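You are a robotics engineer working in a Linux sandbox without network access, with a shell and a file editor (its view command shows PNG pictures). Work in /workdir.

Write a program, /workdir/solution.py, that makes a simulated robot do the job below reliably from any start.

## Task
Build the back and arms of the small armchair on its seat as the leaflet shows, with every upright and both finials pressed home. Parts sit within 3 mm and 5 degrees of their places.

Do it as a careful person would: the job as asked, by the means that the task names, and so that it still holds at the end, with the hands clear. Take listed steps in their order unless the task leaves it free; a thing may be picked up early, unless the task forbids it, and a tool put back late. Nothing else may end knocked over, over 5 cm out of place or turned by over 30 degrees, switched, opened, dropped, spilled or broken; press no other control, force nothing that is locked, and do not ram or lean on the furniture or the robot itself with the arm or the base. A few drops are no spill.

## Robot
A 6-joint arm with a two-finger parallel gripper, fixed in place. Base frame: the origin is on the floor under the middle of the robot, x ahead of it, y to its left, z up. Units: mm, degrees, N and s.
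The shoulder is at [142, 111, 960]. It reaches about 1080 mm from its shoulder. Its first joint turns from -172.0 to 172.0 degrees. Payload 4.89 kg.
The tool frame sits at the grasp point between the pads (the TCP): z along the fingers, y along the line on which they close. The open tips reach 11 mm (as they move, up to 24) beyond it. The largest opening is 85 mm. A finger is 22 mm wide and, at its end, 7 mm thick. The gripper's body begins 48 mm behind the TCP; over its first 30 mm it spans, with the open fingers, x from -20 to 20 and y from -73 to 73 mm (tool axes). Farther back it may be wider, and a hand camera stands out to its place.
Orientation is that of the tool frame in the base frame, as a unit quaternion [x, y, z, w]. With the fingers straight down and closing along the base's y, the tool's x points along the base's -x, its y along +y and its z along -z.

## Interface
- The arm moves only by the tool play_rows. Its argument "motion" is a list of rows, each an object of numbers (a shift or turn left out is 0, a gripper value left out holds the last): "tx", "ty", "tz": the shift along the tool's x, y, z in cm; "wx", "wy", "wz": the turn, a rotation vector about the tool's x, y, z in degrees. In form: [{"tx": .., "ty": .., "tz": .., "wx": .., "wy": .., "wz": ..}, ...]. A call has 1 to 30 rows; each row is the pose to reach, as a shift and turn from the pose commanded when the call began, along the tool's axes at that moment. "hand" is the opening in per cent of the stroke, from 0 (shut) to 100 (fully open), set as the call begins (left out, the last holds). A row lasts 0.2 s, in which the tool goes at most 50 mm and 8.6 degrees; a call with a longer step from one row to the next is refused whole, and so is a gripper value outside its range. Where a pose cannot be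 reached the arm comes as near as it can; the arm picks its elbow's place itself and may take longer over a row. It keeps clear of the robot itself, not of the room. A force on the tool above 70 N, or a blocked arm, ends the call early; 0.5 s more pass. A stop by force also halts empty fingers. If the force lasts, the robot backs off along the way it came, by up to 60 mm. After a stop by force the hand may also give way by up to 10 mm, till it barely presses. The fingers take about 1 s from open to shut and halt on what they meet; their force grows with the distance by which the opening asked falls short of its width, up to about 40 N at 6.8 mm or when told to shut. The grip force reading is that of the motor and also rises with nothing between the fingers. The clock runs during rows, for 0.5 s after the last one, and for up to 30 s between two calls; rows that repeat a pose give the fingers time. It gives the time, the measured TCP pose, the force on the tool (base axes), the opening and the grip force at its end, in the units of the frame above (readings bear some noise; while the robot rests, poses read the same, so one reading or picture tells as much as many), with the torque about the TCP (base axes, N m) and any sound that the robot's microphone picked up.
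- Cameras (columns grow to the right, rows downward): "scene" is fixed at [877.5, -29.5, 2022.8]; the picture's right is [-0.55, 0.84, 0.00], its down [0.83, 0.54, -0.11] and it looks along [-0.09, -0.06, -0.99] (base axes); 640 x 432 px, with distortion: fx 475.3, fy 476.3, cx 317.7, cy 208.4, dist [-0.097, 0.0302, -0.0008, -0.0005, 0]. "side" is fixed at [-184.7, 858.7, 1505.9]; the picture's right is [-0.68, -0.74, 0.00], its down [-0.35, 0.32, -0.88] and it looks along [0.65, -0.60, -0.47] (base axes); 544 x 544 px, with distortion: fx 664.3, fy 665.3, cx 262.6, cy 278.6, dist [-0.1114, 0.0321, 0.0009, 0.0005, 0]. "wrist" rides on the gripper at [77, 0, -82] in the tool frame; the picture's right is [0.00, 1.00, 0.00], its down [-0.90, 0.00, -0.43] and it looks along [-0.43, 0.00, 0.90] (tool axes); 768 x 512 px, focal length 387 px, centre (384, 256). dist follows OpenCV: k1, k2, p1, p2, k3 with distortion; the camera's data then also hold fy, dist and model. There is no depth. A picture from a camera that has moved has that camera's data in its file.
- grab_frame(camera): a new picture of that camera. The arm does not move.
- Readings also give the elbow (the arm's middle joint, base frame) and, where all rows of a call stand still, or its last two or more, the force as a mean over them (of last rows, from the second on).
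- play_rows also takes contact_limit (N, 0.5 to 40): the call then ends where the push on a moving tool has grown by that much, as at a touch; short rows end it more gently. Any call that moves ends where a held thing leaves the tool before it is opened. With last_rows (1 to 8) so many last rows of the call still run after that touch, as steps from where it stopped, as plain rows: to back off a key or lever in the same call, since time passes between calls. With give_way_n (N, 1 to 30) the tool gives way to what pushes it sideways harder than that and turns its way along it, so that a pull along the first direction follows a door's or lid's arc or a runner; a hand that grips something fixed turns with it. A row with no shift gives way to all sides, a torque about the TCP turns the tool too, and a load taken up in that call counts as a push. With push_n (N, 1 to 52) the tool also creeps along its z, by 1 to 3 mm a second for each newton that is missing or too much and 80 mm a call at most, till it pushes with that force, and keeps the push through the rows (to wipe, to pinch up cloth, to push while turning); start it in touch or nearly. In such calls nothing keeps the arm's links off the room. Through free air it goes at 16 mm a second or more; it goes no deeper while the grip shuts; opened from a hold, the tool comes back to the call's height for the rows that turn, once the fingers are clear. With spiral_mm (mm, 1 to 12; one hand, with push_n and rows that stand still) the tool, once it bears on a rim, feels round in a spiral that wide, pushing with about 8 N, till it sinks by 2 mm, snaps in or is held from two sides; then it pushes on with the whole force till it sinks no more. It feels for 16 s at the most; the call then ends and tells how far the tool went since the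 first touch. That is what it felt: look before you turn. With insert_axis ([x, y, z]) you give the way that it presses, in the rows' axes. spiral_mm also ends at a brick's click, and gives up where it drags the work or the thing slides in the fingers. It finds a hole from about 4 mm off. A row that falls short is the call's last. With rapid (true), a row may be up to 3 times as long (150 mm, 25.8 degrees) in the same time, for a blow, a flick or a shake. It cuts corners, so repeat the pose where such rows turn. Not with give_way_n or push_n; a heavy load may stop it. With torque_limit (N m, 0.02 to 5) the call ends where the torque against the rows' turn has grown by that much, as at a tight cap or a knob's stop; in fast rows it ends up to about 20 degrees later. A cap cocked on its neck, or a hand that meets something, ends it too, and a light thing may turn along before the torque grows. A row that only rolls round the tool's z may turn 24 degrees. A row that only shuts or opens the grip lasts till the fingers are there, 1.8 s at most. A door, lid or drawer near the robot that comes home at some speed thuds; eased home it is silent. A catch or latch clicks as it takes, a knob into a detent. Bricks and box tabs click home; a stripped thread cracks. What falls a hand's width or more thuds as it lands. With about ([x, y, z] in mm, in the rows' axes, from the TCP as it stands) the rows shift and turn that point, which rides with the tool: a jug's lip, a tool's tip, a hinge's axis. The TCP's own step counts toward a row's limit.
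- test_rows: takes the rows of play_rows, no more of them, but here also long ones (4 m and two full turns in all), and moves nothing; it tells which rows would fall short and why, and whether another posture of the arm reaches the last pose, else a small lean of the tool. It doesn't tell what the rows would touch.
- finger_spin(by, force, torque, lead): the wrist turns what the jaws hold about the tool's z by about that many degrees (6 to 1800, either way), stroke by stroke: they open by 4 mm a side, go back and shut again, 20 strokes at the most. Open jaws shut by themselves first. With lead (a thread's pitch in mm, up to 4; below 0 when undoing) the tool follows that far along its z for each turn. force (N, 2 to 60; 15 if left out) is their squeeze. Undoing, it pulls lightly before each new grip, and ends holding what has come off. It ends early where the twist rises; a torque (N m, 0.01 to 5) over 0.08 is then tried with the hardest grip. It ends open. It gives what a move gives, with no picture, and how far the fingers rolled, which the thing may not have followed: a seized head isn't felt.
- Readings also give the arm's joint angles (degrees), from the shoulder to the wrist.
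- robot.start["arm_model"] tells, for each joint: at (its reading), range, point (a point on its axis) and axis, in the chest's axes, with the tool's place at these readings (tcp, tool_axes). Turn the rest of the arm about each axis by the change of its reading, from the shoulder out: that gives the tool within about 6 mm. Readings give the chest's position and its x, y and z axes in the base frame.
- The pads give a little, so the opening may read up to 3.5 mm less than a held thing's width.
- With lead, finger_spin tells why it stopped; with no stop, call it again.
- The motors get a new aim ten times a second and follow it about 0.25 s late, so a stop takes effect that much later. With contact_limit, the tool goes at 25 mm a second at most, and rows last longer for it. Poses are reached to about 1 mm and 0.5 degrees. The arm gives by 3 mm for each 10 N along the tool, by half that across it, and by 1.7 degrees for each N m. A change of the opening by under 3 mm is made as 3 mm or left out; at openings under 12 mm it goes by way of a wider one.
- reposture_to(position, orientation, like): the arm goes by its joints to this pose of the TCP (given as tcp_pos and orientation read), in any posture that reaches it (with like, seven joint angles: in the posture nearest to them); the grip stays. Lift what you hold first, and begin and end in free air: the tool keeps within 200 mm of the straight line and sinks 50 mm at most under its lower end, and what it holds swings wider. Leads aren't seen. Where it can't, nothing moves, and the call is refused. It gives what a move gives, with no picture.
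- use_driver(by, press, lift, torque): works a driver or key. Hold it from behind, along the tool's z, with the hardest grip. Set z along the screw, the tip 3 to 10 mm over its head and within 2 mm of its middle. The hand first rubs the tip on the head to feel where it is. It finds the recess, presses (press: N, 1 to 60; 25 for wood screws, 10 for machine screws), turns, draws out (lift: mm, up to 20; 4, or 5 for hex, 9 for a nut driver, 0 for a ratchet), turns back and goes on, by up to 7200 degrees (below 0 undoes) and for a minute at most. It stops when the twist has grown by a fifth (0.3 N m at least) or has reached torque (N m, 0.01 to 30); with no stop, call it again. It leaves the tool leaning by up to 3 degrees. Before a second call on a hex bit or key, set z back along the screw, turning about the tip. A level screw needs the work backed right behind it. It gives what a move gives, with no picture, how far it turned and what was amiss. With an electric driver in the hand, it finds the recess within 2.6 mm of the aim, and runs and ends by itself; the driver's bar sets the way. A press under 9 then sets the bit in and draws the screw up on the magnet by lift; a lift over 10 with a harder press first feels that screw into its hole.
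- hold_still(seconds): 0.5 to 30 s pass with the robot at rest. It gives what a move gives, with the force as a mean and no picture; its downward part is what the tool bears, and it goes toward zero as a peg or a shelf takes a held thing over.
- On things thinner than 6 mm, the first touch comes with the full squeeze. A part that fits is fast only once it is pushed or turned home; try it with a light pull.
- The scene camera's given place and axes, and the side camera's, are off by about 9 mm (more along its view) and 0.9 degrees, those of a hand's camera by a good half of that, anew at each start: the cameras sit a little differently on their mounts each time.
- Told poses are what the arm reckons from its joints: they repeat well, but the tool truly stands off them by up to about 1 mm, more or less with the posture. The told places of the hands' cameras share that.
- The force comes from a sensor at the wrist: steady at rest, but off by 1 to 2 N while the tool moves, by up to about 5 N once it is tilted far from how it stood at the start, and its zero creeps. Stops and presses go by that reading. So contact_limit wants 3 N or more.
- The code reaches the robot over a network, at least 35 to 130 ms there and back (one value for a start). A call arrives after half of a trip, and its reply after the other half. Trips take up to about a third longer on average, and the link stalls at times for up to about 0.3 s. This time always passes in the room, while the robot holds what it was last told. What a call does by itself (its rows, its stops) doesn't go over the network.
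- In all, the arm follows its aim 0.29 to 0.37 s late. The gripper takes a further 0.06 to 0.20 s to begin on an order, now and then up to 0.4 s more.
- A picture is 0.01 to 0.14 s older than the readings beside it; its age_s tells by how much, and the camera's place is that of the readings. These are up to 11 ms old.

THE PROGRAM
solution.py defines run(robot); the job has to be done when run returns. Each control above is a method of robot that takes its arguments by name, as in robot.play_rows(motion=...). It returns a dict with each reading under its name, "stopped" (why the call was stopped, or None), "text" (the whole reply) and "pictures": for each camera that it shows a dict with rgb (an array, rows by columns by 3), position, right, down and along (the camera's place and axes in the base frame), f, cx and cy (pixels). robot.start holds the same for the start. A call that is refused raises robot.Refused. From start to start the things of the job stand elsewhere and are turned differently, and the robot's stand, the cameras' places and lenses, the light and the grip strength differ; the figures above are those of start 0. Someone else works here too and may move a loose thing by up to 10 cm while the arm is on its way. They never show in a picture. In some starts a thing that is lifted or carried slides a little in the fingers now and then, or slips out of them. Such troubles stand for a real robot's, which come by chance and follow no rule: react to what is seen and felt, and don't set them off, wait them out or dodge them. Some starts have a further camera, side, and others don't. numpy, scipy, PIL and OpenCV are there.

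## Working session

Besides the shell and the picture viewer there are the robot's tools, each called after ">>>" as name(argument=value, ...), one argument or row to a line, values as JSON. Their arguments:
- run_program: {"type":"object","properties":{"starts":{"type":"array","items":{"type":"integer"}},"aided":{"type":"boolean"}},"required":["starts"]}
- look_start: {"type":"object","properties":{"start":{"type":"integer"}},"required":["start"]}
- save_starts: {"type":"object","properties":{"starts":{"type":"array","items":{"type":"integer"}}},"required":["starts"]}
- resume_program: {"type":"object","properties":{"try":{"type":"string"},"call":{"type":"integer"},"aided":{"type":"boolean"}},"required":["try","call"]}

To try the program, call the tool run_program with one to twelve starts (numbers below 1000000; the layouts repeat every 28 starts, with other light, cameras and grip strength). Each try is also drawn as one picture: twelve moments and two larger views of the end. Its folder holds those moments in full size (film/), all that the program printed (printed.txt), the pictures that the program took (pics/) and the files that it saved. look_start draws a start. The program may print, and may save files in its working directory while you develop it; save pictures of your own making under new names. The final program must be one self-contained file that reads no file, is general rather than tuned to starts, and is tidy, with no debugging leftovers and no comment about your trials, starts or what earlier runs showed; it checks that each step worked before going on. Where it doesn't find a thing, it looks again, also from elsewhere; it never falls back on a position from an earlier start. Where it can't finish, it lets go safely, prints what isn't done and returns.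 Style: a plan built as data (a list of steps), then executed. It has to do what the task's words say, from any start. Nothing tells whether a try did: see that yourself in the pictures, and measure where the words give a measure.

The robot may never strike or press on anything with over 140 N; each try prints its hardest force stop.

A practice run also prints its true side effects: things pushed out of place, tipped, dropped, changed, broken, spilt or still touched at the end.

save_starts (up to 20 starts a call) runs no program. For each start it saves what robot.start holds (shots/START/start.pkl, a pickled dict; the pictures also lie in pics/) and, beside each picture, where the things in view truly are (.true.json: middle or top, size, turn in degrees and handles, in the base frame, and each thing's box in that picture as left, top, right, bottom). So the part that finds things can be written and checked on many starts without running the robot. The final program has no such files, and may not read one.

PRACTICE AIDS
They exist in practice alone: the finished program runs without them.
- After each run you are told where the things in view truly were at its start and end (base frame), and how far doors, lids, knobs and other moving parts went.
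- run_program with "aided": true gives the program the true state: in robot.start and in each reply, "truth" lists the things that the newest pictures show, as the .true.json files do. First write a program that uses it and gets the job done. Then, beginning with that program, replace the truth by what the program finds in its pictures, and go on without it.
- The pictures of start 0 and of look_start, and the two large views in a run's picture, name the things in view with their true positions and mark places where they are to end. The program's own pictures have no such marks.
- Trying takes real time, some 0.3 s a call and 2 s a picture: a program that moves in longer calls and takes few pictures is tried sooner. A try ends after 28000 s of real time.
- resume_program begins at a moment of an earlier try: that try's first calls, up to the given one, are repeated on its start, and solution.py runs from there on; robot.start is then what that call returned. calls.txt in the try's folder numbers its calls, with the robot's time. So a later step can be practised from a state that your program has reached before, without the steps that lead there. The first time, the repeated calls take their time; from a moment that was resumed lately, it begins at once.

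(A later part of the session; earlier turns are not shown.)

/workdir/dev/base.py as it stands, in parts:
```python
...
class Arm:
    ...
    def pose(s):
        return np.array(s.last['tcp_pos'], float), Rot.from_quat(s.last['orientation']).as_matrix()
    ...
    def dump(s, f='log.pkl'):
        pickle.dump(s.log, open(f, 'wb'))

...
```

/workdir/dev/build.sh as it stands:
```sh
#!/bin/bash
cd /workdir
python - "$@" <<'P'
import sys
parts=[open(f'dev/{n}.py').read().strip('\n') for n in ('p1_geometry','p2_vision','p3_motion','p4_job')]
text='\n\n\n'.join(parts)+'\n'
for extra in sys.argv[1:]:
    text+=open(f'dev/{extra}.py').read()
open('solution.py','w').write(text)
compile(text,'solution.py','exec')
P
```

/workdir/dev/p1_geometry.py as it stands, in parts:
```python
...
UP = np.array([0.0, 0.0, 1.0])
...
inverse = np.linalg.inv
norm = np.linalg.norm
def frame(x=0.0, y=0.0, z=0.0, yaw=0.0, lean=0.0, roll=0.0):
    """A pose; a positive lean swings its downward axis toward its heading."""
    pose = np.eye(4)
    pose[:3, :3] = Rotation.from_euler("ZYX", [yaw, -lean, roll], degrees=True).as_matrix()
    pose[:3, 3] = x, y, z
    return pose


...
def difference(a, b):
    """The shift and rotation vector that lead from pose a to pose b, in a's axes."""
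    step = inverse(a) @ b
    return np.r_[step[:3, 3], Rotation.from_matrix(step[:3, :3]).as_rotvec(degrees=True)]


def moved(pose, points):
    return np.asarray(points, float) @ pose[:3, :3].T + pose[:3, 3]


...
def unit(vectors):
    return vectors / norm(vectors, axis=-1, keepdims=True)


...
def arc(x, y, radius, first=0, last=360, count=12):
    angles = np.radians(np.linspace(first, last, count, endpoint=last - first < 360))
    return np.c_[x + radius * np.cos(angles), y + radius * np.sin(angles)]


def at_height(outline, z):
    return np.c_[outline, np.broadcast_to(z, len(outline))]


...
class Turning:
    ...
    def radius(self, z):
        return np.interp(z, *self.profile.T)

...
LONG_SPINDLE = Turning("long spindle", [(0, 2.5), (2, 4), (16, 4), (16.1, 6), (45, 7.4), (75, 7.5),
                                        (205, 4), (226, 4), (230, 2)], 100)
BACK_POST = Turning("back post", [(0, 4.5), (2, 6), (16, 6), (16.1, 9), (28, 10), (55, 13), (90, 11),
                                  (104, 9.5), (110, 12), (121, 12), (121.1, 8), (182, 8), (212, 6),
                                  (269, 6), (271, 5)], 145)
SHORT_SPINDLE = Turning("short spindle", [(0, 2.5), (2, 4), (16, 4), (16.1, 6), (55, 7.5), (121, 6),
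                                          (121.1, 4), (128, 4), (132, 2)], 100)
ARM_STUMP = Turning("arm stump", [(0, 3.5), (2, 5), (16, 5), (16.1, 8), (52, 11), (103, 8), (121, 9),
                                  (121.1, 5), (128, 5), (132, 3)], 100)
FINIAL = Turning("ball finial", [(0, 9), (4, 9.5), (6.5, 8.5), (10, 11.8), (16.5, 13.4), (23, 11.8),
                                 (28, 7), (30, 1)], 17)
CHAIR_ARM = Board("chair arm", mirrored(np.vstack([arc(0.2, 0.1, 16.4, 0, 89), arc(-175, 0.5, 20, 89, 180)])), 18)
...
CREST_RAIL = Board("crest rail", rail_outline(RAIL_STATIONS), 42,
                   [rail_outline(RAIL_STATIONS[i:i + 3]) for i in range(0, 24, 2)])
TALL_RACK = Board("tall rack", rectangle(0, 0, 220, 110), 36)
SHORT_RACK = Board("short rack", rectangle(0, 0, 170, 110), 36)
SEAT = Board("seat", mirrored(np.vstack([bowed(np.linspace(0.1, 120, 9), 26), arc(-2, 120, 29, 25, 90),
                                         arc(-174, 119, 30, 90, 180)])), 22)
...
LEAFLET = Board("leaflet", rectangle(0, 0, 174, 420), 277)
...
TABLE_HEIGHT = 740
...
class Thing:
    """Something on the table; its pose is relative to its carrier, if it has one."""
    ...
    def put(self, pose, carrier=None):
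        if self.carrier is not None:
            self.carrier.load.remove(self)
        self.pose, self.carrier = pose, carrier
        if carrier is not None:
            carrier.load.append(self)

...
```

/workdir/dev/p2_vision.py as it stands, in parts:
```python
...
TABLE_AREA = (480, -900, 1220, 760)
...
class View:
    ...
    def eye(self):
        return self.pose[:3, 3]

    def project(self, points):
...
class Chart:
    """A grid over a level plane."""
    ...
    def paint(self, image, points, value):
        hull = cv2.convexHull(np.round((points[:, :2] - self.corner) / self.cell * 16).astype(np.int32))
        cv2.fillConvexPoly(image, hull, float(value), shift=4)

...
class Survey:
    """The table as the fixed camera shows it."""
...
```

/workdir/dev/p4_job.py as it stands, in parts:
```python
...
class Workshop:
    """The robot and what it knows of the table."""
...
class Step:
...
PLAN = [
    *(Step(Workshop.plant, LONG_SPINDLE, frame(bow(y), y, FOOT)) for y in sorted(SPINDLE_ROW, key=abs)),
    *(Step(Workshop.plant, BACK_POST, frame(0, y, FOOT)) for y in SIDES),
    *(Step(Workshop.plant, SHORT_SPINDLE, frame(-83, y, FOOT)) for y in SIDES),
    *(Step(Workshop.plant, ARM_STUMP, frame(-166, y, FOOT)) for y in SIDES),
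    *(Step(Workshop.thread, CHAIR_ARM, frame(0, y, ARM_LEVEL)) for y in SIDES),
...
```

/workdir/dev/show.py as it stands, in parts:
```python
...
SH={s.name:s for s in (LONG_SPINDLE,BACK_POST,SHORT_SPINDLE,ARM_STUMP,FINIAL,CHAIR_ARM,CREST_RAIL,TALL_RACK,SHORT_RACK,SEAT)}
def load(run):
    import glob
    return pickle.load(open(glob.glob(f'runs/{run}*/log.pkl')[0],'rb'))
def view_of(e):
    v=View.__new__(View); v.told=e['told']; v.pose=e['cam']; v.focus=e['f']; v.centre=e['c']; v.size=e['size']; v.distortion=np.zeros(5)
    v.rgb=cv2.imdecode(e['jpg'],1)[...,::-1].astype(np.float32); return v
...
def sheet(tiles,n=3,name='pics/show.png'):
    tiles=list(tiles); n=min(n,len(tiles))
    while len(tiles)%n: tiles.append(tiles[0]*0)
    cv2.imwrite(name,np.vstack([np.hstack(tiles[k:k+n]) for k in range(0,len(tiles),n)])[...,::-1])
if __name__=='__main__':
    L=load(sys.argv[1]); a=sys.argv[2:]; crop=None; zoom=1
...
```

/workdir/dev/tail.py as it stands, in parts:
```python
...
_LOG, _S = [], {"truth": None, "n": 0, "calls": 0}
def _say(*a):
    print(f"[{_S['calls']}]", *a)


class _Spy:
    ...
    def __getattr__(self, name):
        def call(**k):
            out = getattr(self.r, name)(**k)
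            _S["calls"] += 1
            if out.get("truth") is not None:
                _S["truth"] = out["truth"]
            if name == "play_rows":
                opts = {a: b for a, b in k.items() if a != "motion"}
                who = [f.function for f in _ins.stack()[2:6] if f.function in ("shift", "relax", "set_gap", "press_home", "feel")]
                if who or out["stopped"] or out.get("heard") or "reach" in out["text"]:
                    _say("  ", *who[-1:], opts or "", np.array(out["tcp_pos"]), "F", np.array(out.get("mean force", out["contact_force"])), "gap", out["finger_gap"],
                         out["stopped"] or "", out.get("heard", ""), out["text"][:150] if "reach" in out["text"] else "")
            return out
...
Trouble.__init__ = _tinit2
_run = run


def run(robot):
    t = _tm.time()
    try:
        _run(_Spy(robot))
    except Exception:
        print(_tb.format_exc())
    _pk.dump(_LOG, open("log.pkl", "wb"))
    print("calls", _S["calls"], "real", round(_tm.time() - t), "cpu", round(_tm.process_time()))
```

>>> run_program(
  starts=[11],
  aided=true,
)

```text
start 11: the program ran to its end; ended at 90 s after 36 calls; force stops 0; side effects: none; picture: runs/010_start11/film.png
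truly, at the start (base frame, mm): chair arm middle [857.0, -545.0, 749.0], turned -91.0 degrees; chair arm middle [876.0, -677.0, 749.0], turned -47.0 degrees; curved crest rail middle [910.0, 290.0, 761.0], turned 175.0 degrees; back post middle [870.0, 149.0, 883.0], turned -88.0 degrees; back post middle [871.0, 93.0, 883.0], turned -88.0 degrees; long spindle middle [814.0, 148.0, 863.0], turned -88.0 degrees; long spindle middle [815.0, 92.0, 863.0], turned -88.0 degrees; long spindle middle [758.0, 146.0, 863.0], turned -88.0 degrees; long spindle middle [759.0, 90.0, 863.0], turned -88.0 degrees; long spindle middle [703.0, 117.0, 863.0], turned -88.0 degrees; arm stump middle [849.0, -372.0, 814.0], turned -79.0 degrees; arm stump middle [859.0, -427.0, 814.0], turned -79.0 degrees; short spindle middle [794.0, -382.0, 814.0], turned -79.0 degrees; short spindle middle [804.0, -437.0, 814.0], turned -79.0 degrees; ball finial middle [739.0, -393.0, 791.0], turned -79.0 degrees; ball finial middle [749.0, -448.0, 791.0], turned -79.0 degrees
truly, at the end (base frame, mm): chair arm middle [857.0, -545.0, 749.0], turned -91.0 degrees; chair arm middle [838.0, -647.0, 749.0], turned -47.0 degrees; curved crest rail middle [910.0, 290.0, 761.0], turned 175.0 degrees; back post middle [870.0, 149.0, 883.0], turned -88.0 degrees; back post middle [871.0, 93.0, 883.0], turned -88.0 degrees; long spindle middle [814.0, 148.0, 863.0], turned -88.0 degrees; long spindle middle [815.0, 92.0, 863.0], turned -88.0 degrees; long spindle middle [758.0, 146.0, 863.0], turned -88.0 degrees; long spindle middle [759.0, 90.0, 863.0], turned -88.0 degrees; long spindle middle [703.0, 117.0, 863.0], turned -88.0 degrees; arm stump middle [849.0, -372.0, 814.0], turned -79.0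 degrees; arm stump middle [859.0, -427.0, 814.0], turned -79.0 degrees; short spindle middle [794.0, -382.0, 814.0], turned -79.0 degrees; short spindle middle [804.0, -437.0, 814.0], turned -79.0 degrees; ball finial middle [739.0, -393.0, 791.0], turned -79.0 degrees; ball finial middle [749.0, -448.0, 791.0], turned -79.0 degrees
[16] calibrated [-1.71, 6.59, 3.11, 0.09, 0.35, -0.85] [897.8, -149.07, 739.19, 0.21, -0.0, 0.0] 0.12
[16] calibrated [-1.63, 6.53, 3.07, 0.08, 0.34, -0.84] [897.8, -149.09, 739.21, 0.2, -0.0, 0.0] 0.11
[18] fit#0 locate chair arm moved [-0.4  1.9  0.   0.   0.   1.1] share 0.59 yaw -133.9 true-fit [-0.7 -0.8  0.8] yaw -47.0 tilt 0
[18] fit#1 locate chair arm moved [-3.4 -2.7  0.   0.   0.  -1.4] share 0.96 yaw 43.6 true-fit [-0.1  0.3  0.8] yaw -47.0 tilt 0
[19]    set_gap {'hand': 58.8235294117647} [ 786.5 -608.8 1014.6] F [ 0.5 -0.6  0.1] gap 50.4   
slack (np.float64(18.695006045048558), np.float64(-48.563364594756415), np.float64(83.7867502567654), np.float64(-6.25010813825752)) 12
[25]    shift {'contact_limit': 4} [ 864.3 -669.4  780.4] F [ 0.5 -1.2  1.3] gap 50.4 stopped in row 17: the force on the tool changed by as much as was asked; the commanded pose now lies on the row's line, as far along as the tool got  
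[26]    shift  [ 864.2 -669.4  780.3] F [ 0.  -0.6  5.1] gap 50.4   
[27]    shift  [ 855.4 -662.3  780.3] F [ 2.4 -2.3  5.7] gap 50.4   
[28]    shift  [ 845.6 -654.8  780.4] F [ 2.5 -2.   5.5] gap 50.4   
[29]    shift  [ 836.7 -647.2  780.4] F [ 2.5 -2.4  5.8] gap 50.4   
[30]    shift  [ 827.4 -639.8  780.3] F [ 2.7 -1.8  5.6] gap 50.4   
[32]    shift  [ 827.3 -638.7  817. ] F [ 0.7 -1.2  0.3] gap 50.4   
[34] fit#2 locate chair arm moved [ 0.4 -0.4  0.   0.   0.  -0.1] share 0.94 yaw 43.5 true-fit [-0.6  0.2  0.8] yaw -47.0 tilt 0
[34] fit#3 locate chair arm moved [-3.6 -3.5  0.   0.   0.  -2.7] share 0.59 yaw -139.1 true-fit [-1.2  0.1  0.8] yaw -47.0 tilt 0
[36] fit#4 locate chair arm moved [-0.1 -0.2  0.   0.   0.  -0. ] share 0.97 yaw 43.5 true-fit [-0.6  0.4  0.8] yaw -47.0 tilt 0
[36] fit#5 locate chair arm moved [-2.9 -3.4  0.   0.   0.  -2.5] share 0.55 yaw -139.0 true-fit [-1.2  0.4  0.8] yaw -47.0 tilt 0
calls 36 real 80 cpu 11
```

```bash
cd /workdir; python - <<'E'
p=open('dev/tail.py').read()
p=p.replace('''_run = run
''','''_run = run
_SHAPES = {s.name: s for s in (LONG_SPINDLE, BACK_POST, SHORT_SPINDLE, ARM_STUMP, FINIAL, CHAIR_ARM, CREST_RAIL, TALL_RACK, SHORT_RACK, SEAT, LEAFLET)}
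_STATES, _RESUME = {}, None


def _dump(t):
    return (t.shape.name, t.pose.tolist(), [_dump(x) for x in t.load])


def _undump(d, carrier=None):
    t = Thing(_SHAPES[d[0]], np.eye(4))
    t.put(np.array(d[1]), carrier)
    for x in d[2]:
        _undump(x, t)
    return t


def _state(s):
    return dict(call=_S["calls"], mount=s.mount.tolist(), table=float(s.table), err=s.scene_error.tolist(), chair=_dump(s.chair), racks=[_dump(r) for r in s.racks],
                leaflet=_dump(s.leaflet), boards=[_dump(b) for b in s.boards], hull=cv2.convexHull(s.survey.chart.points[s.survey.top > 0][:, :2].astype(np.float32))[:, 0].tolist())


def _traced(k, step):
    def action(shop, st):
        _STATES[k] = _state(shop)
        _say(f"=== step {k} {st.shape.name}")
        return step.action(shop, st)
    return Step(action, step.shape, step.place)


PLAN[:] = [_traced(k, s) for k, s in enumerate(PLAN)]


def _resume(k, d):
    del PLAN[:k]
    _S["calls"] = d["call"]

    def prepare(s):
        s.mount, s.table, s.scene_error = np.array(d["mount"]), d["table"], np.array(d["err"])
        s.chair, s.leaflet = _undump(d["chair"]), _undump(d["leaflet"])
        s.racks, s.boards = [_undump(x) for x in d["racks"]], [_undump(x) for x in d["boards"]]
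        s.survey = Survey.__new__(Survey)
        s.survey.chart = Chart(TABLE_AREA, 4.0, TABLE_HEIGHT)
        s.survey.top = np.zeros(s.survey.chart.shape, np.float32)
        s.survey.chart.paint(s.survey.top, np.array(d["hull"]), 1)
    Workshop.prepare = prepare
''').replace('''    _pk.dump(_LOG, open("log.pkl", "wb"))
''','''    _pk.dump(_LOG, open("log.pkl", "wb"))
    _pk.dump(_STATES, open("states.pkl", "wb"))
    print("." * 3000)
''')
p=p.replace('''out["stopped"] or "", out.get("heard", "")''','''(out["stopped"] or "").replace("the force on the tool changed by as much as was asked; the commanded pose now lies on the row's line, as far along as the tool got", "touch"), out.get("heard", "")''')
p=p.replace('''print("." * 3000)''','''print("\\n" * 45)''')
open('dev/tail.py','w').write(p)
E
cat > dev/resume.sh <<'E'
#!/bin/bash
# resume.sh RUN STEP [extras]
cd /workdir
python - $1 $2 <<'P'
import sys,glob,pickle
f=glob.glob(f'runs/{sys.argv[1]}*/states.pkl')[0]; k=int(sys.argv[2]); d=pickle.load(open(f,'rb'))[k]
open('dev/res.py','w').write(f'\n_resume({k}, {d!r})\n'); print(f, 'call', d['call'])
P
shift; shift
dev/build.sh tail res "$@"
E
chmod +x dev/resume.sh; dev/build.sh tail
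```

```text
(no output)
```

>>> run_program(
  starts=[1,2,5],
  aided=true,
)

```text
start 1: the program ran to its end; ended at 385 s after 178 calls; force stops 0; side effects: armchair post2 is still touched; picture: runs/011_start1/film.png
truly, at the start (base frame, mm): chair arm middle [766.0, -422.0, 749.0], turned -92.0 degrees; chair arm middle [838.0, -585.0, 749.0], turned -172.0 degrees; curved crest rail middle [778.0, 379.0, 761.0], turned -14.0 degrees; back post middle [796.0, 220.0, 883.0], turned -99.0 degrees; back post middle [787.0, 165.0, 883.0], turned -99.0 degrees; long spindle middle [741.0, 229.0, 863.0], turned -99.0 degrees; long spindle middle [732.0, 174.0, 863.0], turned -99.0 degrees; long spindle middle [686.0, 238.0, 863.0], turned -99.0 degrees; long spindle middle [677.0, 183.0, 863.0], turned -99.0 degrees; long spindle middle [626.0, 219.0, 863.0], turned -99.0 degrees; arm stump middle [872.0, -264.0, 814.0], turned -75.0 degrees; arm stump middle [887.0, -318.0, 814.0], turned -75.0 degrees; short spindle middle [818.0, -278.0, 814.0], turned -75.0 degrees; short spindle middle [833.0, -332.0, 814.0], turned -75.0 degrees; ball finial middle [764.0, -293.0, 791.0], turned -75.0 degrees; ball finial middle [779.0, -347.0, 791.0], turned -75.0 degrees
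truly, at the end (base frame, mm): chair arm middle [766.0, -422.0, 749.0], turned -92.0 degrees; chair arm middle [838.0, -585.0, 749.0], turned -172.0 degrees; curved crest rail middle [778.0, 379.0, 761.0], turned -14.0 degrees; back post middle [796.0, 220.0, 883.0], turned -99.0 degrees; back post middle [797.0, -170.0, 897.0], turned -114.0 degrees; long spindle middle [814.0, 26.0, 861.0], turned -120.0 degrees; long spindle middle [813.0, -127.0, 861.0], turned -51.0 degrees; long spindle middle [821.0, -12.0, 861.0], turned -131.0 degrees; long spindle middle [821.0, -88.0, 861.0], turned -45.0 degrees; long spindle middle [824.0, -50.0, 861.0], turned -124.0 degrees; arm stump middle [872.0, -264.0, 814.0], turned -75.0 degrees; arm stump middle [887.0, -318.0, 814.0], turned -75.0 degrees; short spindle middle [818.0, -278.0, 814.0], turned -75.0 degrees; short spindle middle [833.0, -332.0, 814.0], turned -75.0 degrees; ball finial middle [764.0, -293.0, 791.0], turned -75.0 degrees; ball finial middle [779.0, -347.0, 791.0], turned -75.0 degrees
8 -131.   851.7] F [-0.2  0.6  2.5] gap 14.4   
[131]    set_gap {'hand': 30.18099547511312} [ 810.8 -131.   851.7] F [-0.8  0.5  1.6] gap 26.0   
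[132] === step 4 long spindle
[138] fit#16 locate tall rack moved [-1.9 -0.4  0.   0.   0.  -0. ] share 0.85 yaw -9.4 
[139]    set_gap {'hand': 30.18099547511312} [ 609.7  174.4 1022.5] F [-0.9 -0.5 -0.1] gap 26.0   
[141] fit#17 take tall rack moved [-4.2 -0.3  0.   0.   0.   0. ] share 0.62 yaw -9.4 
[141] fit#18 take long spindle moved [-0.7 -0.1  0.   0.   0.   0. ] share 0.90 yaw 18.6 true-fit [1.  0.1 0.4] yaw -99.0 tilt 0
[143]    set_gap {'hand': 0.0} [735.2 227.2 853.5] F [-2.2  0.7  2. ] gap 14.8   
[144]    shift {'contact_limit': 6} [735.2 227.2 898.4] F [-1.4  0.7  1.1] gap 14.8   
[150] fit#19 see_in_hand long spindle moved [ 0.3  0.1 -0.6  0.1 -0.1  0. ] share 0.80 yaw -2.6 true-fit [ 0.2 -0.2  0.6] yaw -121.0 tilt 0
[150] hole None
[153]    shift {'contact_limit': 9} [807.2  26.9 856.1] F [-1.8  1.2  0.9] gap 14.8 stopped in row 17: touch  
[154]    press_home  [807.   26.9 856.1] F [-2.2  1.3  7.3] gap 14.8   
[155]    press_home  [807.9  26.9 855.6] F [-2.3  1.  12.2] gap 14.4   
[156]    press_home  [808.   26.9 851.4] F [-1.6  0.7 10.3] gap 14.4  snap 
[157]    press_home  [807.7  26.9 851.4] F [-0.8  0.6  4.4] gap 14.4   
[158]    press_home  [807.8  26.9 851.4] F [-0.8  0.6  2.1] gap 14.4   
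[159]    set_gap {'hand': 30.18099547511312} [807.8  26.8 852.2] F [-1.5  0.3  1.2] gap 26.0   
[160] === step 5 back post
[162] fit#20 locate tall rack moved [-1.9 -0.3  0.   0.   0.   0.2] share 0.91 yaw -9.3 
[163]    set_gap {'hand': 32.94117647058823} [ 609.6  175.2 1022.5] F [-0.8  0.4 -0. ] gap 29.2   
[165] fit#21 take tall rack moved [ 0.8  1.1  0.   0.   0.  -0. ] share 0.70 yaw -9.3 
[165] fit#22 take back post moved [ 0.   0.1  0.   0.   0.  -0. ] share 0.87 yaw 12.8 true-fit [ 0.1 -0.1 -0.1] yaw -99.0 tilt 0
[167]    set_gap {'hand': 0.0} [781.2 163.9 898.6] F [-2.1  1.2  1.8] gap 15.6   
[168]    shift {'contact_limit': 6} [781.4 163.9 943.3] F [-1.5  1.   0.5] gap 15.6   
[174] fit#23 see_in_hand back post moved [ 0.5  0.1 -1.7 -0.  -0.2  0. ] share 0.61 yaw -2.8 true-fit [ 0.2 -0.5  2.5] yaw -115.0 tilt 0
[174] hole None
[178]    shift {'contact_limit': 9} [ 791.3 -169.2  912.4] F [-1.6  1.1  2. ] gap 15.6 stopped in row 10: touch  
[178] TROUBLE the back post missed its hole
Not done: the back post missed its hole














































calls 178 real 305 cpu 20

start 2: the program ran to its end; ended at 707 s after 331 calls; force stops 0; side effects: armchair stump2 is still touched; picture: runs/011_start2/film.png
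truly, at the start (base frame, mm): chair arm middle [787.0, -388.0, 749.0], turned -102.0 degrees; chair arm middle [734.0, -526.0, 749.0], turned -91.0 degrees; curved crest rail middle [888.0, 450.0, 761.0], turned 14.0 degrees; back post middle [838.0, 279.0, 883.0], turned -98.0 degrees; back post middle [831.0, 224.0, 883.0], turned -98.0 degrees; long spindle middle [783.0, 287.0, 863.0], turned -98.0 degrees; long spindle middle [775.0, 232.0, 863.0], turned -98.0 degrees; long spindle middle [727.0, 295.0, 863.0], turned -98.0 degrees; long spindle middle [720.0, 239.0, 863.0], turned -98.0 degrees; long spindle middle [668.0, 275.0, 863.0], turned -98.0 degrees; arm stump middle [785.0, -234.0, 814.0], turned -89.0 degrees; arm stump middle [786.0, -290.0, 814.0], turned -89.0 degrees; short spindle middle [729.0, -235.0, 814.0], turned -89.0 degrees; short spindle middle [730.0, -291.0, 814.0], turned -89.0 degrees; ball finial middle [673.0, -236.0, 791.0], turned -89.0 degrees; ball finial middle [674.0, -292.0, 791.0], turned -89.0 degrees
truly, at the end (base frame, mm): chair arm middle [787.0, -388.0, 749.0], turned -102.0 degrees; chair arm middle [734.0, -526.0, 749.0], turned -91.0 degrees; curved crest rail middle [888.0, 450.0, 761.0], turned 14.0 degrees; back post middle [848.0, 120.0, 882.0], turned -114.0 degrees; back post middle [848.0, -120.0, 882.0], turned -117.0 degrees; long spindle middle [863.0, 76.0, 861.0], turned -119.0 degrees; long spindle middle [864.0, -76.0, 861.0], turned -60.0 degrees; long spindle middle [871.0, 38.0, 861.0], turned -129.0 degrees; long spindle middle [871.0, -38.0, 861.0], turned -50.0 degrees; long spindle middle [874.0, 0.0, 861.0], turned -127.0 degrees; arm stump middle [682.0, -120.0, 812.0], turned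 -83.0 degrees; arm stump middle [678.0, 119.0, 828.0], turned -63.0 degrees; short spindle middle [765.0, -120.0, 812.0], turned -79.0 degrees; short spindle middle [765.0, 120.0, 812.0], turned -58.0 degrees; ball finial middle [673.0, -236.0, 791.0], turned -89.0 degrees; ball finial middle [674.0, -292.0, 791.0], turned -89.0 degrees
 -0.7 -0.2] yaw -82.0 tilt 0
[289] hole None
[293]    shift {'contact_limit': 9} [ 674.5 -119.1  857.1] F [ 1.2  2.4 -0.2] gap 18.3 stopped in row 16: touch  
[294]    press_home  [ 674.4 -119.   857. ] F [0.8 2.7 6.6] gap 18.3   
[295]    press_home  [ 674.6 -118.9  856.4] F [ 0.8  2.6 10.5] gap 18.3   
[296]    press_home  [ 674.6 -119.   852.5] F [0.8 2.9 9.2] gap 18.3  snap 
[297]    press_home  [ 674.8 -119.1  852.6] F [1.4 2.5 1.1] gap 18.3   
[298]    set_gap {'hand': 33.35640138408304} [ 675.  -119.1  852.7] F [0.9 2.8 0.1] gap 28.0   
[299] === step 10 arm stump
[301] fit#40 locate short rack moved [ 0.4 -0.4  0.   0.   0.   0. ] share 0.95 yaw 0.8 
[302]    set_gap {'hand': 33.35640138408304} [ 632.2 -225.2 1022.8] F [ 0.4  1.9 -0.5] gap 28.0   
[304] fit#41 take short rack moved [0.  0.3 0.  0.  0.  0. ] share 0.91 yaw 0.8 
[304] fit#42 take arm stump moved [-0.9  0.3  0.   0.   0.   0. ] share 0.76 yaw -21.8 true-fit [ 1.2 -0.3  0.1] yaw -89.0 tilt 0
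[308]    set_gap {'hand': 0.0} [ 781.6 -288.6  853.8] F [ 0.8  2.4 -0.2] gap 18.1   
[309]    shift {'contact_limit': 6} [ 781.3 -288.7  898.5] F [ 0.9  2.5 -0.9] gap 18.1   
[315] fit#43 see_in_hand arm stump moved [-1.1  0.7 -4.4  0.3  0.4  0. ] share 0.49 yaw 10.8 true-fit [-1.7 -0.4  4.3] yaw -60.0 tilt 3
[315] hole None
[318]    shift {'contact_limit': 9} [677.5 118.7 867.9] F [0.9 2.8 1.4] gap 17.6 stopped in row 11: touch  
[319]    press_home  [677.3 118.7 867.9] F [0.6 2.8 8. ] gap 17.6   
[320]    press_home  [677.  118.6 867.9] F [ 0.3  2.9 14.5] gap 17.6   
[321]    press_home  [677.2 118.6 867.6] F [ 0.9  3.4 20.5] gap 17.6   
[322]    press_home  [677.6 118.8 865.9] F [ 2.9  3.7 23.7] gap 18.1   
[323]    press_home  [678.  119.  864.1] F [ 3.3  3.9 24.7] gap 18.1   
[324]    press_home  [677.7 118.7 860.7] F [ 2.7  3.5 24.5] gap 18.8   
[325]    press_home  [677.3 118.4 857.8] F [ 2.9  2.9 25.1] gap 19.2   
[326]    press_home  [677.5 118.6 854.7] F [ 3.2  2.7 25.3] gap 19.6   
[327]    press_home  [678.  118.2 852.5] F [ 2.8  3.4 25.6] gap 20.0   
[328]    press_home  [677.9 118.6 848.6] F [ 3.   2.7 25.8] gap 20.9   
[329]    press_home  [678.  118.6 845.8] F [ 3.4  2.3 25.5] gap 21.1   
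[330]    press_home  [677.3 118.8 837.9] F [ 1.9  2.4 14.2] gap 21.1   
[331]    press_home  [677.7 118.7 837.9] F [1.9 2.9 3.1] gap 21.1   
[331] TROUBLE the arm stump didn't snap home
Not done: the arm stump didn't snap home














































calls 331 real 726 cpu 29

start 5: the program ran to its end; ended at 707 s after 320 calls; force stops 0; side effects: none; picture: runs/011_start5/film.png
truly, at the start (base frame, mm): chair arm middle [724.0, -345.0, 749.0], turned -92.0 degrees; chair arm middle [728.0, -467.0, 749.0], turned -95.0 degrees; curved crest rail middle [693.0, 484.0, 761.0], turned -169.0 degrees; back post middle [801.0, 364.0, 883.0], turned -95.0 degrees; back post middle [797.0, 308.0, 883.0], turned -95.0 degrees; long spindle middle [746.0, 368.0, 863.0], turned -95.0 degrees; long spindle middle [741.0, 312.0, 863.0], turned -95.0 degrees; long spindle middle [690.0, 373.0, 863.0], turned -95.0 degrees; long spindle middle [685.0, 317.0, 863.0], turned -95.0 degrees; long spindle middle [632.0, 350.0, 863.0], turned -95.0 degrees; arm stump middle [853.0, -197.0, 814.0], turned -90.0 degrees; arm stump middle [853.0, -253.0, 814.0], turned -90.0 degrees; short spindle middle [797.0, -197.0, 814.0], turned -90.0 degrees; short spindle middle [797.0, -253.0, 814.0], turned -90.0 degrees; ball finial middle [741.0, -196.0, 791.0], turned -90.0 degrees; ball finial middle [741.0, -252.0, 791.0], turned -90.0 degrees
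truly, at the end (base frame, mm): chair arm middle [724.0, -345.0, 749.0], turned -92.0 degrees; chair arm middle [728.0, -467.0, 749.0], turned -95.0 degrees; curved crest rail middle [693.0, 484.0, 761.0], turned -169.0 degrees; back post middle [798.0, 170.0, 882.0], turned -118.0 degrees; back post middle [798.0, -70.0, 882.0], turned -123.0 degrees; long spindle middle [814.0, 126.0, 861.0], turned -179.0 degrees; long spindle middle [814.0, -26.0, 861.0], turned -51.0 degrees; long spindle middle [822.0, 88.0, 861.0], turned -134.0 degrees; long spindle middle [821.0, 12.0, 861.0], turned -55.0 degrees; long spindle middle [824.0, 50.0, 861.0], turned -123.0 degrees; arm stump middle [632.0, -70.0, 812.0], turned -83.0 degrees; arm stump middle [631.0, 170.0, 812.0], turned -56.0 degrees; short spindle middle [715.0, -70.0, 812.0], turned -82.0 degrees; short spindle middle [715.0, 170.0, 812.0], turned -57.0 degrees; ball finial middle [741.0, -196.0, 791.0], turned -90.0 degrees; ball finial middle [741.0, -252.0, 791.0], turned -90.0 degrees
ap 18.0   
[288]    set_gap {'hand': 33.35640138408304} [627.3 -69.1 851.9] F [-1.1 -1.8  0.7] gap 28.8   
[289] === step 10 arm stump
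[295] fit#40 locate short rack moved [-1.7 -0.   0.   0.   0.  -0. ] share 0.96 yaw -0.4 
[296]    set_gap {'hand': 33.35640138408304} [ 698.6 -195.6 1022.7] F [-1.4 -0.4  0.1] gap 28.8   
[298] fit#41 take short rack moved [-0.3  0.6  0.   0.   0.   0.1] share 0.91 yaw -0.3 
[298] fit#42 take arm stump moved [-1.   0.4  0.   0.   0.   0. ] share 0.67 yaw -17.7 true-fit [ 0.3 -0.3  0.3] yaw -90.0 tilt 0
[300]    set_gap {'hand': 0.0} [ 848.2 -251.8  853. ] F [-1.8 -2.   0.9] gap 18.0   
[301]    shift {'contact_limit': 6} [ 848.2 -252.1  897.8] F [-1.4 -1.7 -0.1] gap 18.0   
[307] fit#43 see_in_hand arm stump moved [-0.3 -0.7 -2.1 -0.1  0.1 -0. ] share 0.53 yaw 16.4 true-fit [-0.6 -0.4  2.7] yaw -56.0 tilt 0
[307] hole None
[310]    shift {'contact_limit': 9} [626.1 169.  856. ] F [-0.7 -0.8  1.3] gap 18.0 stopped in row 17: touch  
[311]    press_home  [626.  168.9 856. ] F [-1.1 -0.5  6.3] gap 18.0   
[312]    press_home  [625.6 168.8 855.7] F [-1.5 -0.3 12.2] gap 18.0   
[313]    press_home  [626.3 168.8 851.3] F [-1.4 -0.4 10.8] gap 18.0  snap 
[314]    press_home  [626.5 168.9 851.3] F [-0.3 -0.6  2. ] gap 18.0   
[315]    set_gap {'hand': 33.35640138408304} [626.5 168.9 851.3] F [-1.  -0.8  1.7] gap 28.8   
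[316] === step 11 chair arm
[318] fit#44 locate chair arm moved [-1.1  5.   0.   0.   0.   0. ] share 0.99 yaw -5.0 true-fit [-0.2  1.   0.3] yaw -95.0 tilt 0
[318] fit#45 locate chair arm moved [-1.7 -1.5  0.   0.   0.   2.4] share 0.59 yaw 177.4 true-fit [-0.4  0.6  0.3] yaw -95.0 tilt 0
[320] fit#46 locate chair arm moved [ 0.   0.3  0.   0.   0.  -0. ] share 0.99 yaw -5.0 true-fit [-0.2  0.6  0.3] yaw -95.0 tilt 0
[320] fit#47 locate chair arm moved [-3.1  3.4  0.   0.   0.   2.5] share 0.57 yaw 177.5 true-fit [-0.7  0.5  0.3] yaw -95.0 tilt 0
Traceback (most recent call last):
  File "solution.py", line 1266, in run
    _run(_Spy(robot))
    ~~~~^^^^^^^^^^^^^
  File "solution.py", line 1118, in run
    step.action(shop, step)
    ~~~~~~~~~~~^^^^^^^^^^^^
  File "solution.py", line 1241, in action
    return step.action(shop, st)
           ~~~~~~~~~~~^^^^^^^^^^
  File "solution.py", line 1052, in thread
    grip, source, spot = self.plan_detour(board, home, lift)
    ^^^^^^^^^^^^^^^^^^
TypeError: cannot unpack non-iterable NoneType object















































calls 320 real 644 cpu 32
```

```bash
cd /workdir; sed -i 's|print("\\n" \* 45)|print("-" * 2100)|' dev/tail.py; grep -h "see_in_hand\|hole \[" runs/011_start[125]/printed.txt | cut -d' ' -f2,4- ; python - <<'E'
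import pickle,numpy as np
np.set_printoptions(suppress=True,precision=1)
d=pickle.load(open('runs/011_start5/states.pkl','rb'))
print([(b[0],np.array(b[1])[:3,3],np.array(b[1])[:2,0]) for b in d[11]['boards']], np.array(d[11]['leaflet'][1]))
E
python dev/show.py 011_start2 c284,0,484,300,2 23 31 39 43
```

```text
fit#3 long spindle moved [ 0.2  0.  -0.9 -0.  -0.1  0. ] share 0.80 yaw -3.8 true-fit [-0.7 -0.5  1.5] yaw -124.0 tilt 0
hole  0.5  0. ]
fit#7 long spindle moved [ 0.6  0.6  0.2  0.  -0.2  0. ] share 0.76 yaw 68.6 true-fit [-0.2 -0.7 -0.2] yaw -46.0 tilt 0
fit#11 long spindle moved [ 0.2  0.1 -0.8  0.  -0.1  0. ] share 0.77 yaw -11.2 true-fit [-0.8 -0.5  0.7] yaw -131.0 tilt 0
hole 0.3 0. ]
fit#15 long spindle moved [ 0.2  0.2 -0.7 -0.1 -0.1  0. ] share 0.79 yaw 60.6 true-fit [ 0.5 -0.2  0.9] yaw -53.0 tilt 0
fit#19 long spindle moved [ 0.3  0.1 -0.6  0.1 -0.1  0. ] share 0.80 yaw -2.6 true-fit [ 0.2 -0.2  0.6] yaw -121.0 tilt 0
fit#23 back post moved [ 0.5  0.1 -1.7 -0.  -0.2  0. ] share 0.61 yaw -2.8 true-fit [ 0.2 -0.5  2.5] yaw -115.0 tilt 0
fit#3 long spindle moved [ 0.4  0.3 -1.7 -0.  -0.1  0. ] share 0.73 yaw 0.1 true-fit [ 0.1 -0.3  1.9] yaw -125.0 tilt 0
fit#7 long spindle moved [ 0.7  0.2 -0.9 -0.  -0.2 -0. ] share 0.82 yaw 67.3 true-fit [0.4 0.  0.1] yaw -50.0 tilt 0
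fit#11 long spindle moved [ 0.6  0.2 -0.7  0.  -0.2  0. ] share 0.69 yaw -7.4 true-fit [0.7 0.5 0.1] yaw -129.0 tilt 0
fit#15 long spindle moved [ 0.5  0.5 -1.3  0.1 -0.2 -0. ] share 0.78 yaw 54.5 true-fit [1.2 0.2 1.3] yaw -61.0 tilt 1
fit#19 long spindle moved [ 0.5  0.2 -1.9  0.  -0.2  0. ] share 0.75 yaw 0.0 true-fit [0.1 0.9 1. ] yaw -120.0 tilt 0
fit#23 back post moved [ 0.9  0.6 -1.5  0.2 -0.3 -0. ] share 0.65 yaw -3.8 true-fit [1.1 0.  1.8] yaw -118.0 tilt 0
fit#27 back post moved [ 0.9  0.6 -1.7  0.2 -0.3 -0. ] share 0.69 yaw 4.1 true-fit [0.2 0.4 1.8] yaw -114.0 tilt 0
fit#31 short spindle moved [-1.  -0.5  0.3 -0.2  0.4 -0. ] share 0.83 yaw -9.5 true-fit [ 0.9  0.4 -0.2] yaw -79.0 tilt 0
fit#35 short spindle moved [-0.4  0.1 -0.   0.   0.2  0. ] share 0.83 yaw 9.7 true-fit [1.5 0.3 0. ] yaw -56.0 tilt 0
fit#39 arm stump moved [ 0.   0.2  0.1  0.2 -0.   0. ] share 0.55 yaw -10.6 true-fit [ 1.3 -0.7 -0.2] yaw -82.0 tilt 0
fit#43 arm stump moved [-1.1  0.7 -4.4  0.3  0.4  0. ] share 0.49 yaw 10.8 true-fit [-1.7 -0.4  4.3] yaw -60.0 tilt 3
fit#3 long spindle moved [ 0.4 -0.4 -1.7 -0.1 -0.2 -0. ] share 0.85 yaw 3.7 true-fit [-0.3  0.   1.7] yaw -122.0 tilt 0
hole  0.3 0. ]
fit#7 long spindle moved [ 0.1 -0.6 -2.2  0.1 -0.  -0. ] share 0.78 yaw 65.9 true-fit [-0.7 -0.   2.1] yaw -56.0 tilt 0
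fit#11 long spindle moved [ 0.6 -0.7 -0.9 -0.  -0.2  0. ] share 0.82 yaw -8.8 true-fit [ 0.1 -0.1  1.3] yaw -134.0 tilt 0
hole   0.3  0. ]
fit#15 long spindle moved [ 0.3 -0.1 -1.2  0.1 -0.1  0. ] share 0.77 yaw 68.0 true-fit [-0.6 -1.   2. ] yaw -51.0 tilt 1
fit#19 long spindle moved [ 0.6  0.2 -1.1  0.2 -0.2 -0. ] share 0.79 yaw -55.7 true-fit [-0.6  0.3  1.7] yaw -179.0 tilt 0
hole  0.6  0. ]
fit#23 back post moved [ 0.3 -0.7 -3.  -0.2 -0.1 -0. ] share 0.64 yaw -5.4 true-fit [-0.3 -0.5  3.1] yaw -123.0 tilt 0
fit#27 back post moved [ 0.4 -0.6 -2.9 -0.  -0.1 -0. ] share 0.65 yaw 3.1 true-fit [0.4 0.2 3. ] yaw -118.0 tilt 0
fit#31 short spindle moved [-0.3 -1.1 -0.7 -0.4  0.1 -0. ] share 0.77 yaw -6.4 true-fit [-0.4 -0.1  0.9] yaw -82.0 tilt 1
hole 0.4 0. ]
fit#35 short spindle moved [-1.1 -0.5 -0.4  0.   0.4 -0. ] share 0.81 yaw 14.5 true-fit [0.  0.1 0.7] yaw -56.0 tilt 0
fit#39 arm stump moved [-0.3 -0.  -0.6  0.1  0.1 -0. ] share 0.47 yaw -6.9 true-fit [-0.2 -0.4  0.5] yaw -83.0 tilt 0
hole 0.2 0. ]
fit#43 arm stump moved [-0.3 -0.7 -2.1 -0.1  0.1 -0. ] share 0.53 yaw 16.4 true-fit [-0.6 -0.4  2.7] yaw -56.0 tilt 0
[('chair arm', array([ 818., -480.,  740.]), array([ 1. , -0.1])), ('chair arm', array([ 814., -352.,  740.]), array([ 1., -0.])), ('crest rail', array([698., 492., 740.]), array([ 0.2, -1. ]))] [[   1.    -0.3    0.  1038. ]
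 [   0.3    1.     0.  -228. ]
 [   0.     0.     1.   740. ]
 [   0.     0.     0.     1. ]]
```

View /workdir/pics/show.png

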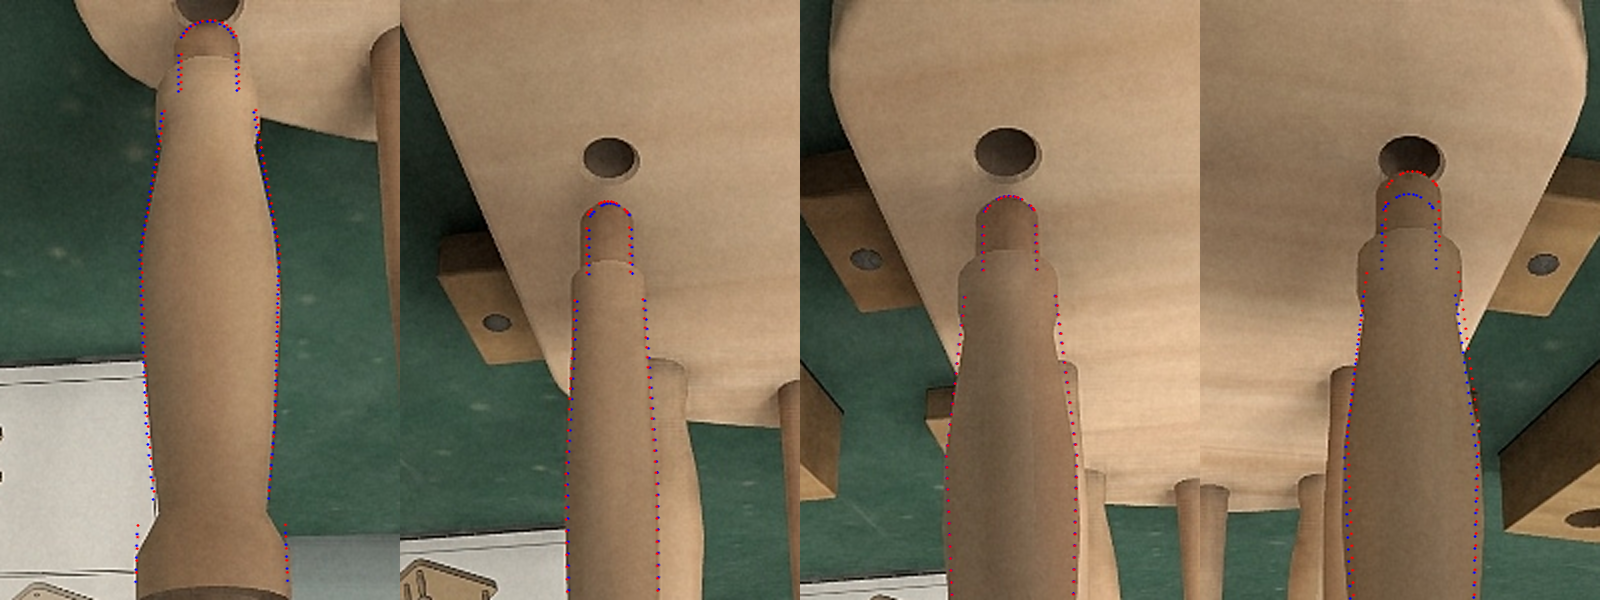

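```bash
cd /workdir; cat > dev/rect.py <<'E'
exec(open('dev/show.py').read().split("if __name__")[0])
def strip(e,z0=-12,z1=125,sc=8,w=16,pose=None):
    v=view_of(e); P=e['pose'].copy() if pose is None else pose
    P=P@frame(y=difference(P,e['out'])[1]) if pose is None else P
    eye=moved(inverse(P),v.eye); d=unit(-eye*[1,1,0]); side=np.cross(d,UP)
    u,z=np.meshgrid(np.arange(-w,w,1/sc),np.arange(z1,z0,-1/sc))
    px=v.project(moved(P,u[...,None]*side+z[...,None]*UP)).astype(np.float32)
    img=cv2.remap(v.rgb,px[...,0],px[...,1],cv2.INTER_CUBIC).clip(0,255).astype(np.uint8)
    sh=SH[e['shape']]; el=np.arctan2(eye[2]-0,norm(eye[:2]))
    for zz in range(0,z1,10):
        y=int((z1-zz)*sc); cv2.line(img,(0,y),(12,y),(255,255,0),1); cv2.putText(img,str(zz),(0,y-2),0,0.35,(255,255,0),1)
    for zz in np.arange(0,min(z1,sh.height),1.5):
        for s in (-1,1): cv2.circle(img,(int((w+s*sh.radius(zz))*sc),int((z1-zz)*sc)),1,(255,0,0),-1)
    for zz in (0.01,2,15.9,16.2):
        ring=at_height(arc(0,0,sh.radius(zz),count=30),zz); ring=ring[ring@d<0]
        t=-(eye@d)/((ring-eye)@d); q=eye+(ring-eye)*t[:,None]
        for p in q: cv2.circle(img,(int((w+p@side)*sc),int((z1-p[2])*sc)),1,(0,255,255),-1)
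    return img
if __name__=='__main__':
    a=sys.argv[1:]; tiles=[]
    for s in a:
        r,i=s.split(':'); tiles.append(strip(load(r)[int(i)]))
    sheet(tiles,8)
E
python dev/rect.py 011_start1:3 011_start5:11 011_start2:23 011_start1:23 011_start2:31 011_start2:39 011_start5:39
```

```text
(no output)
```

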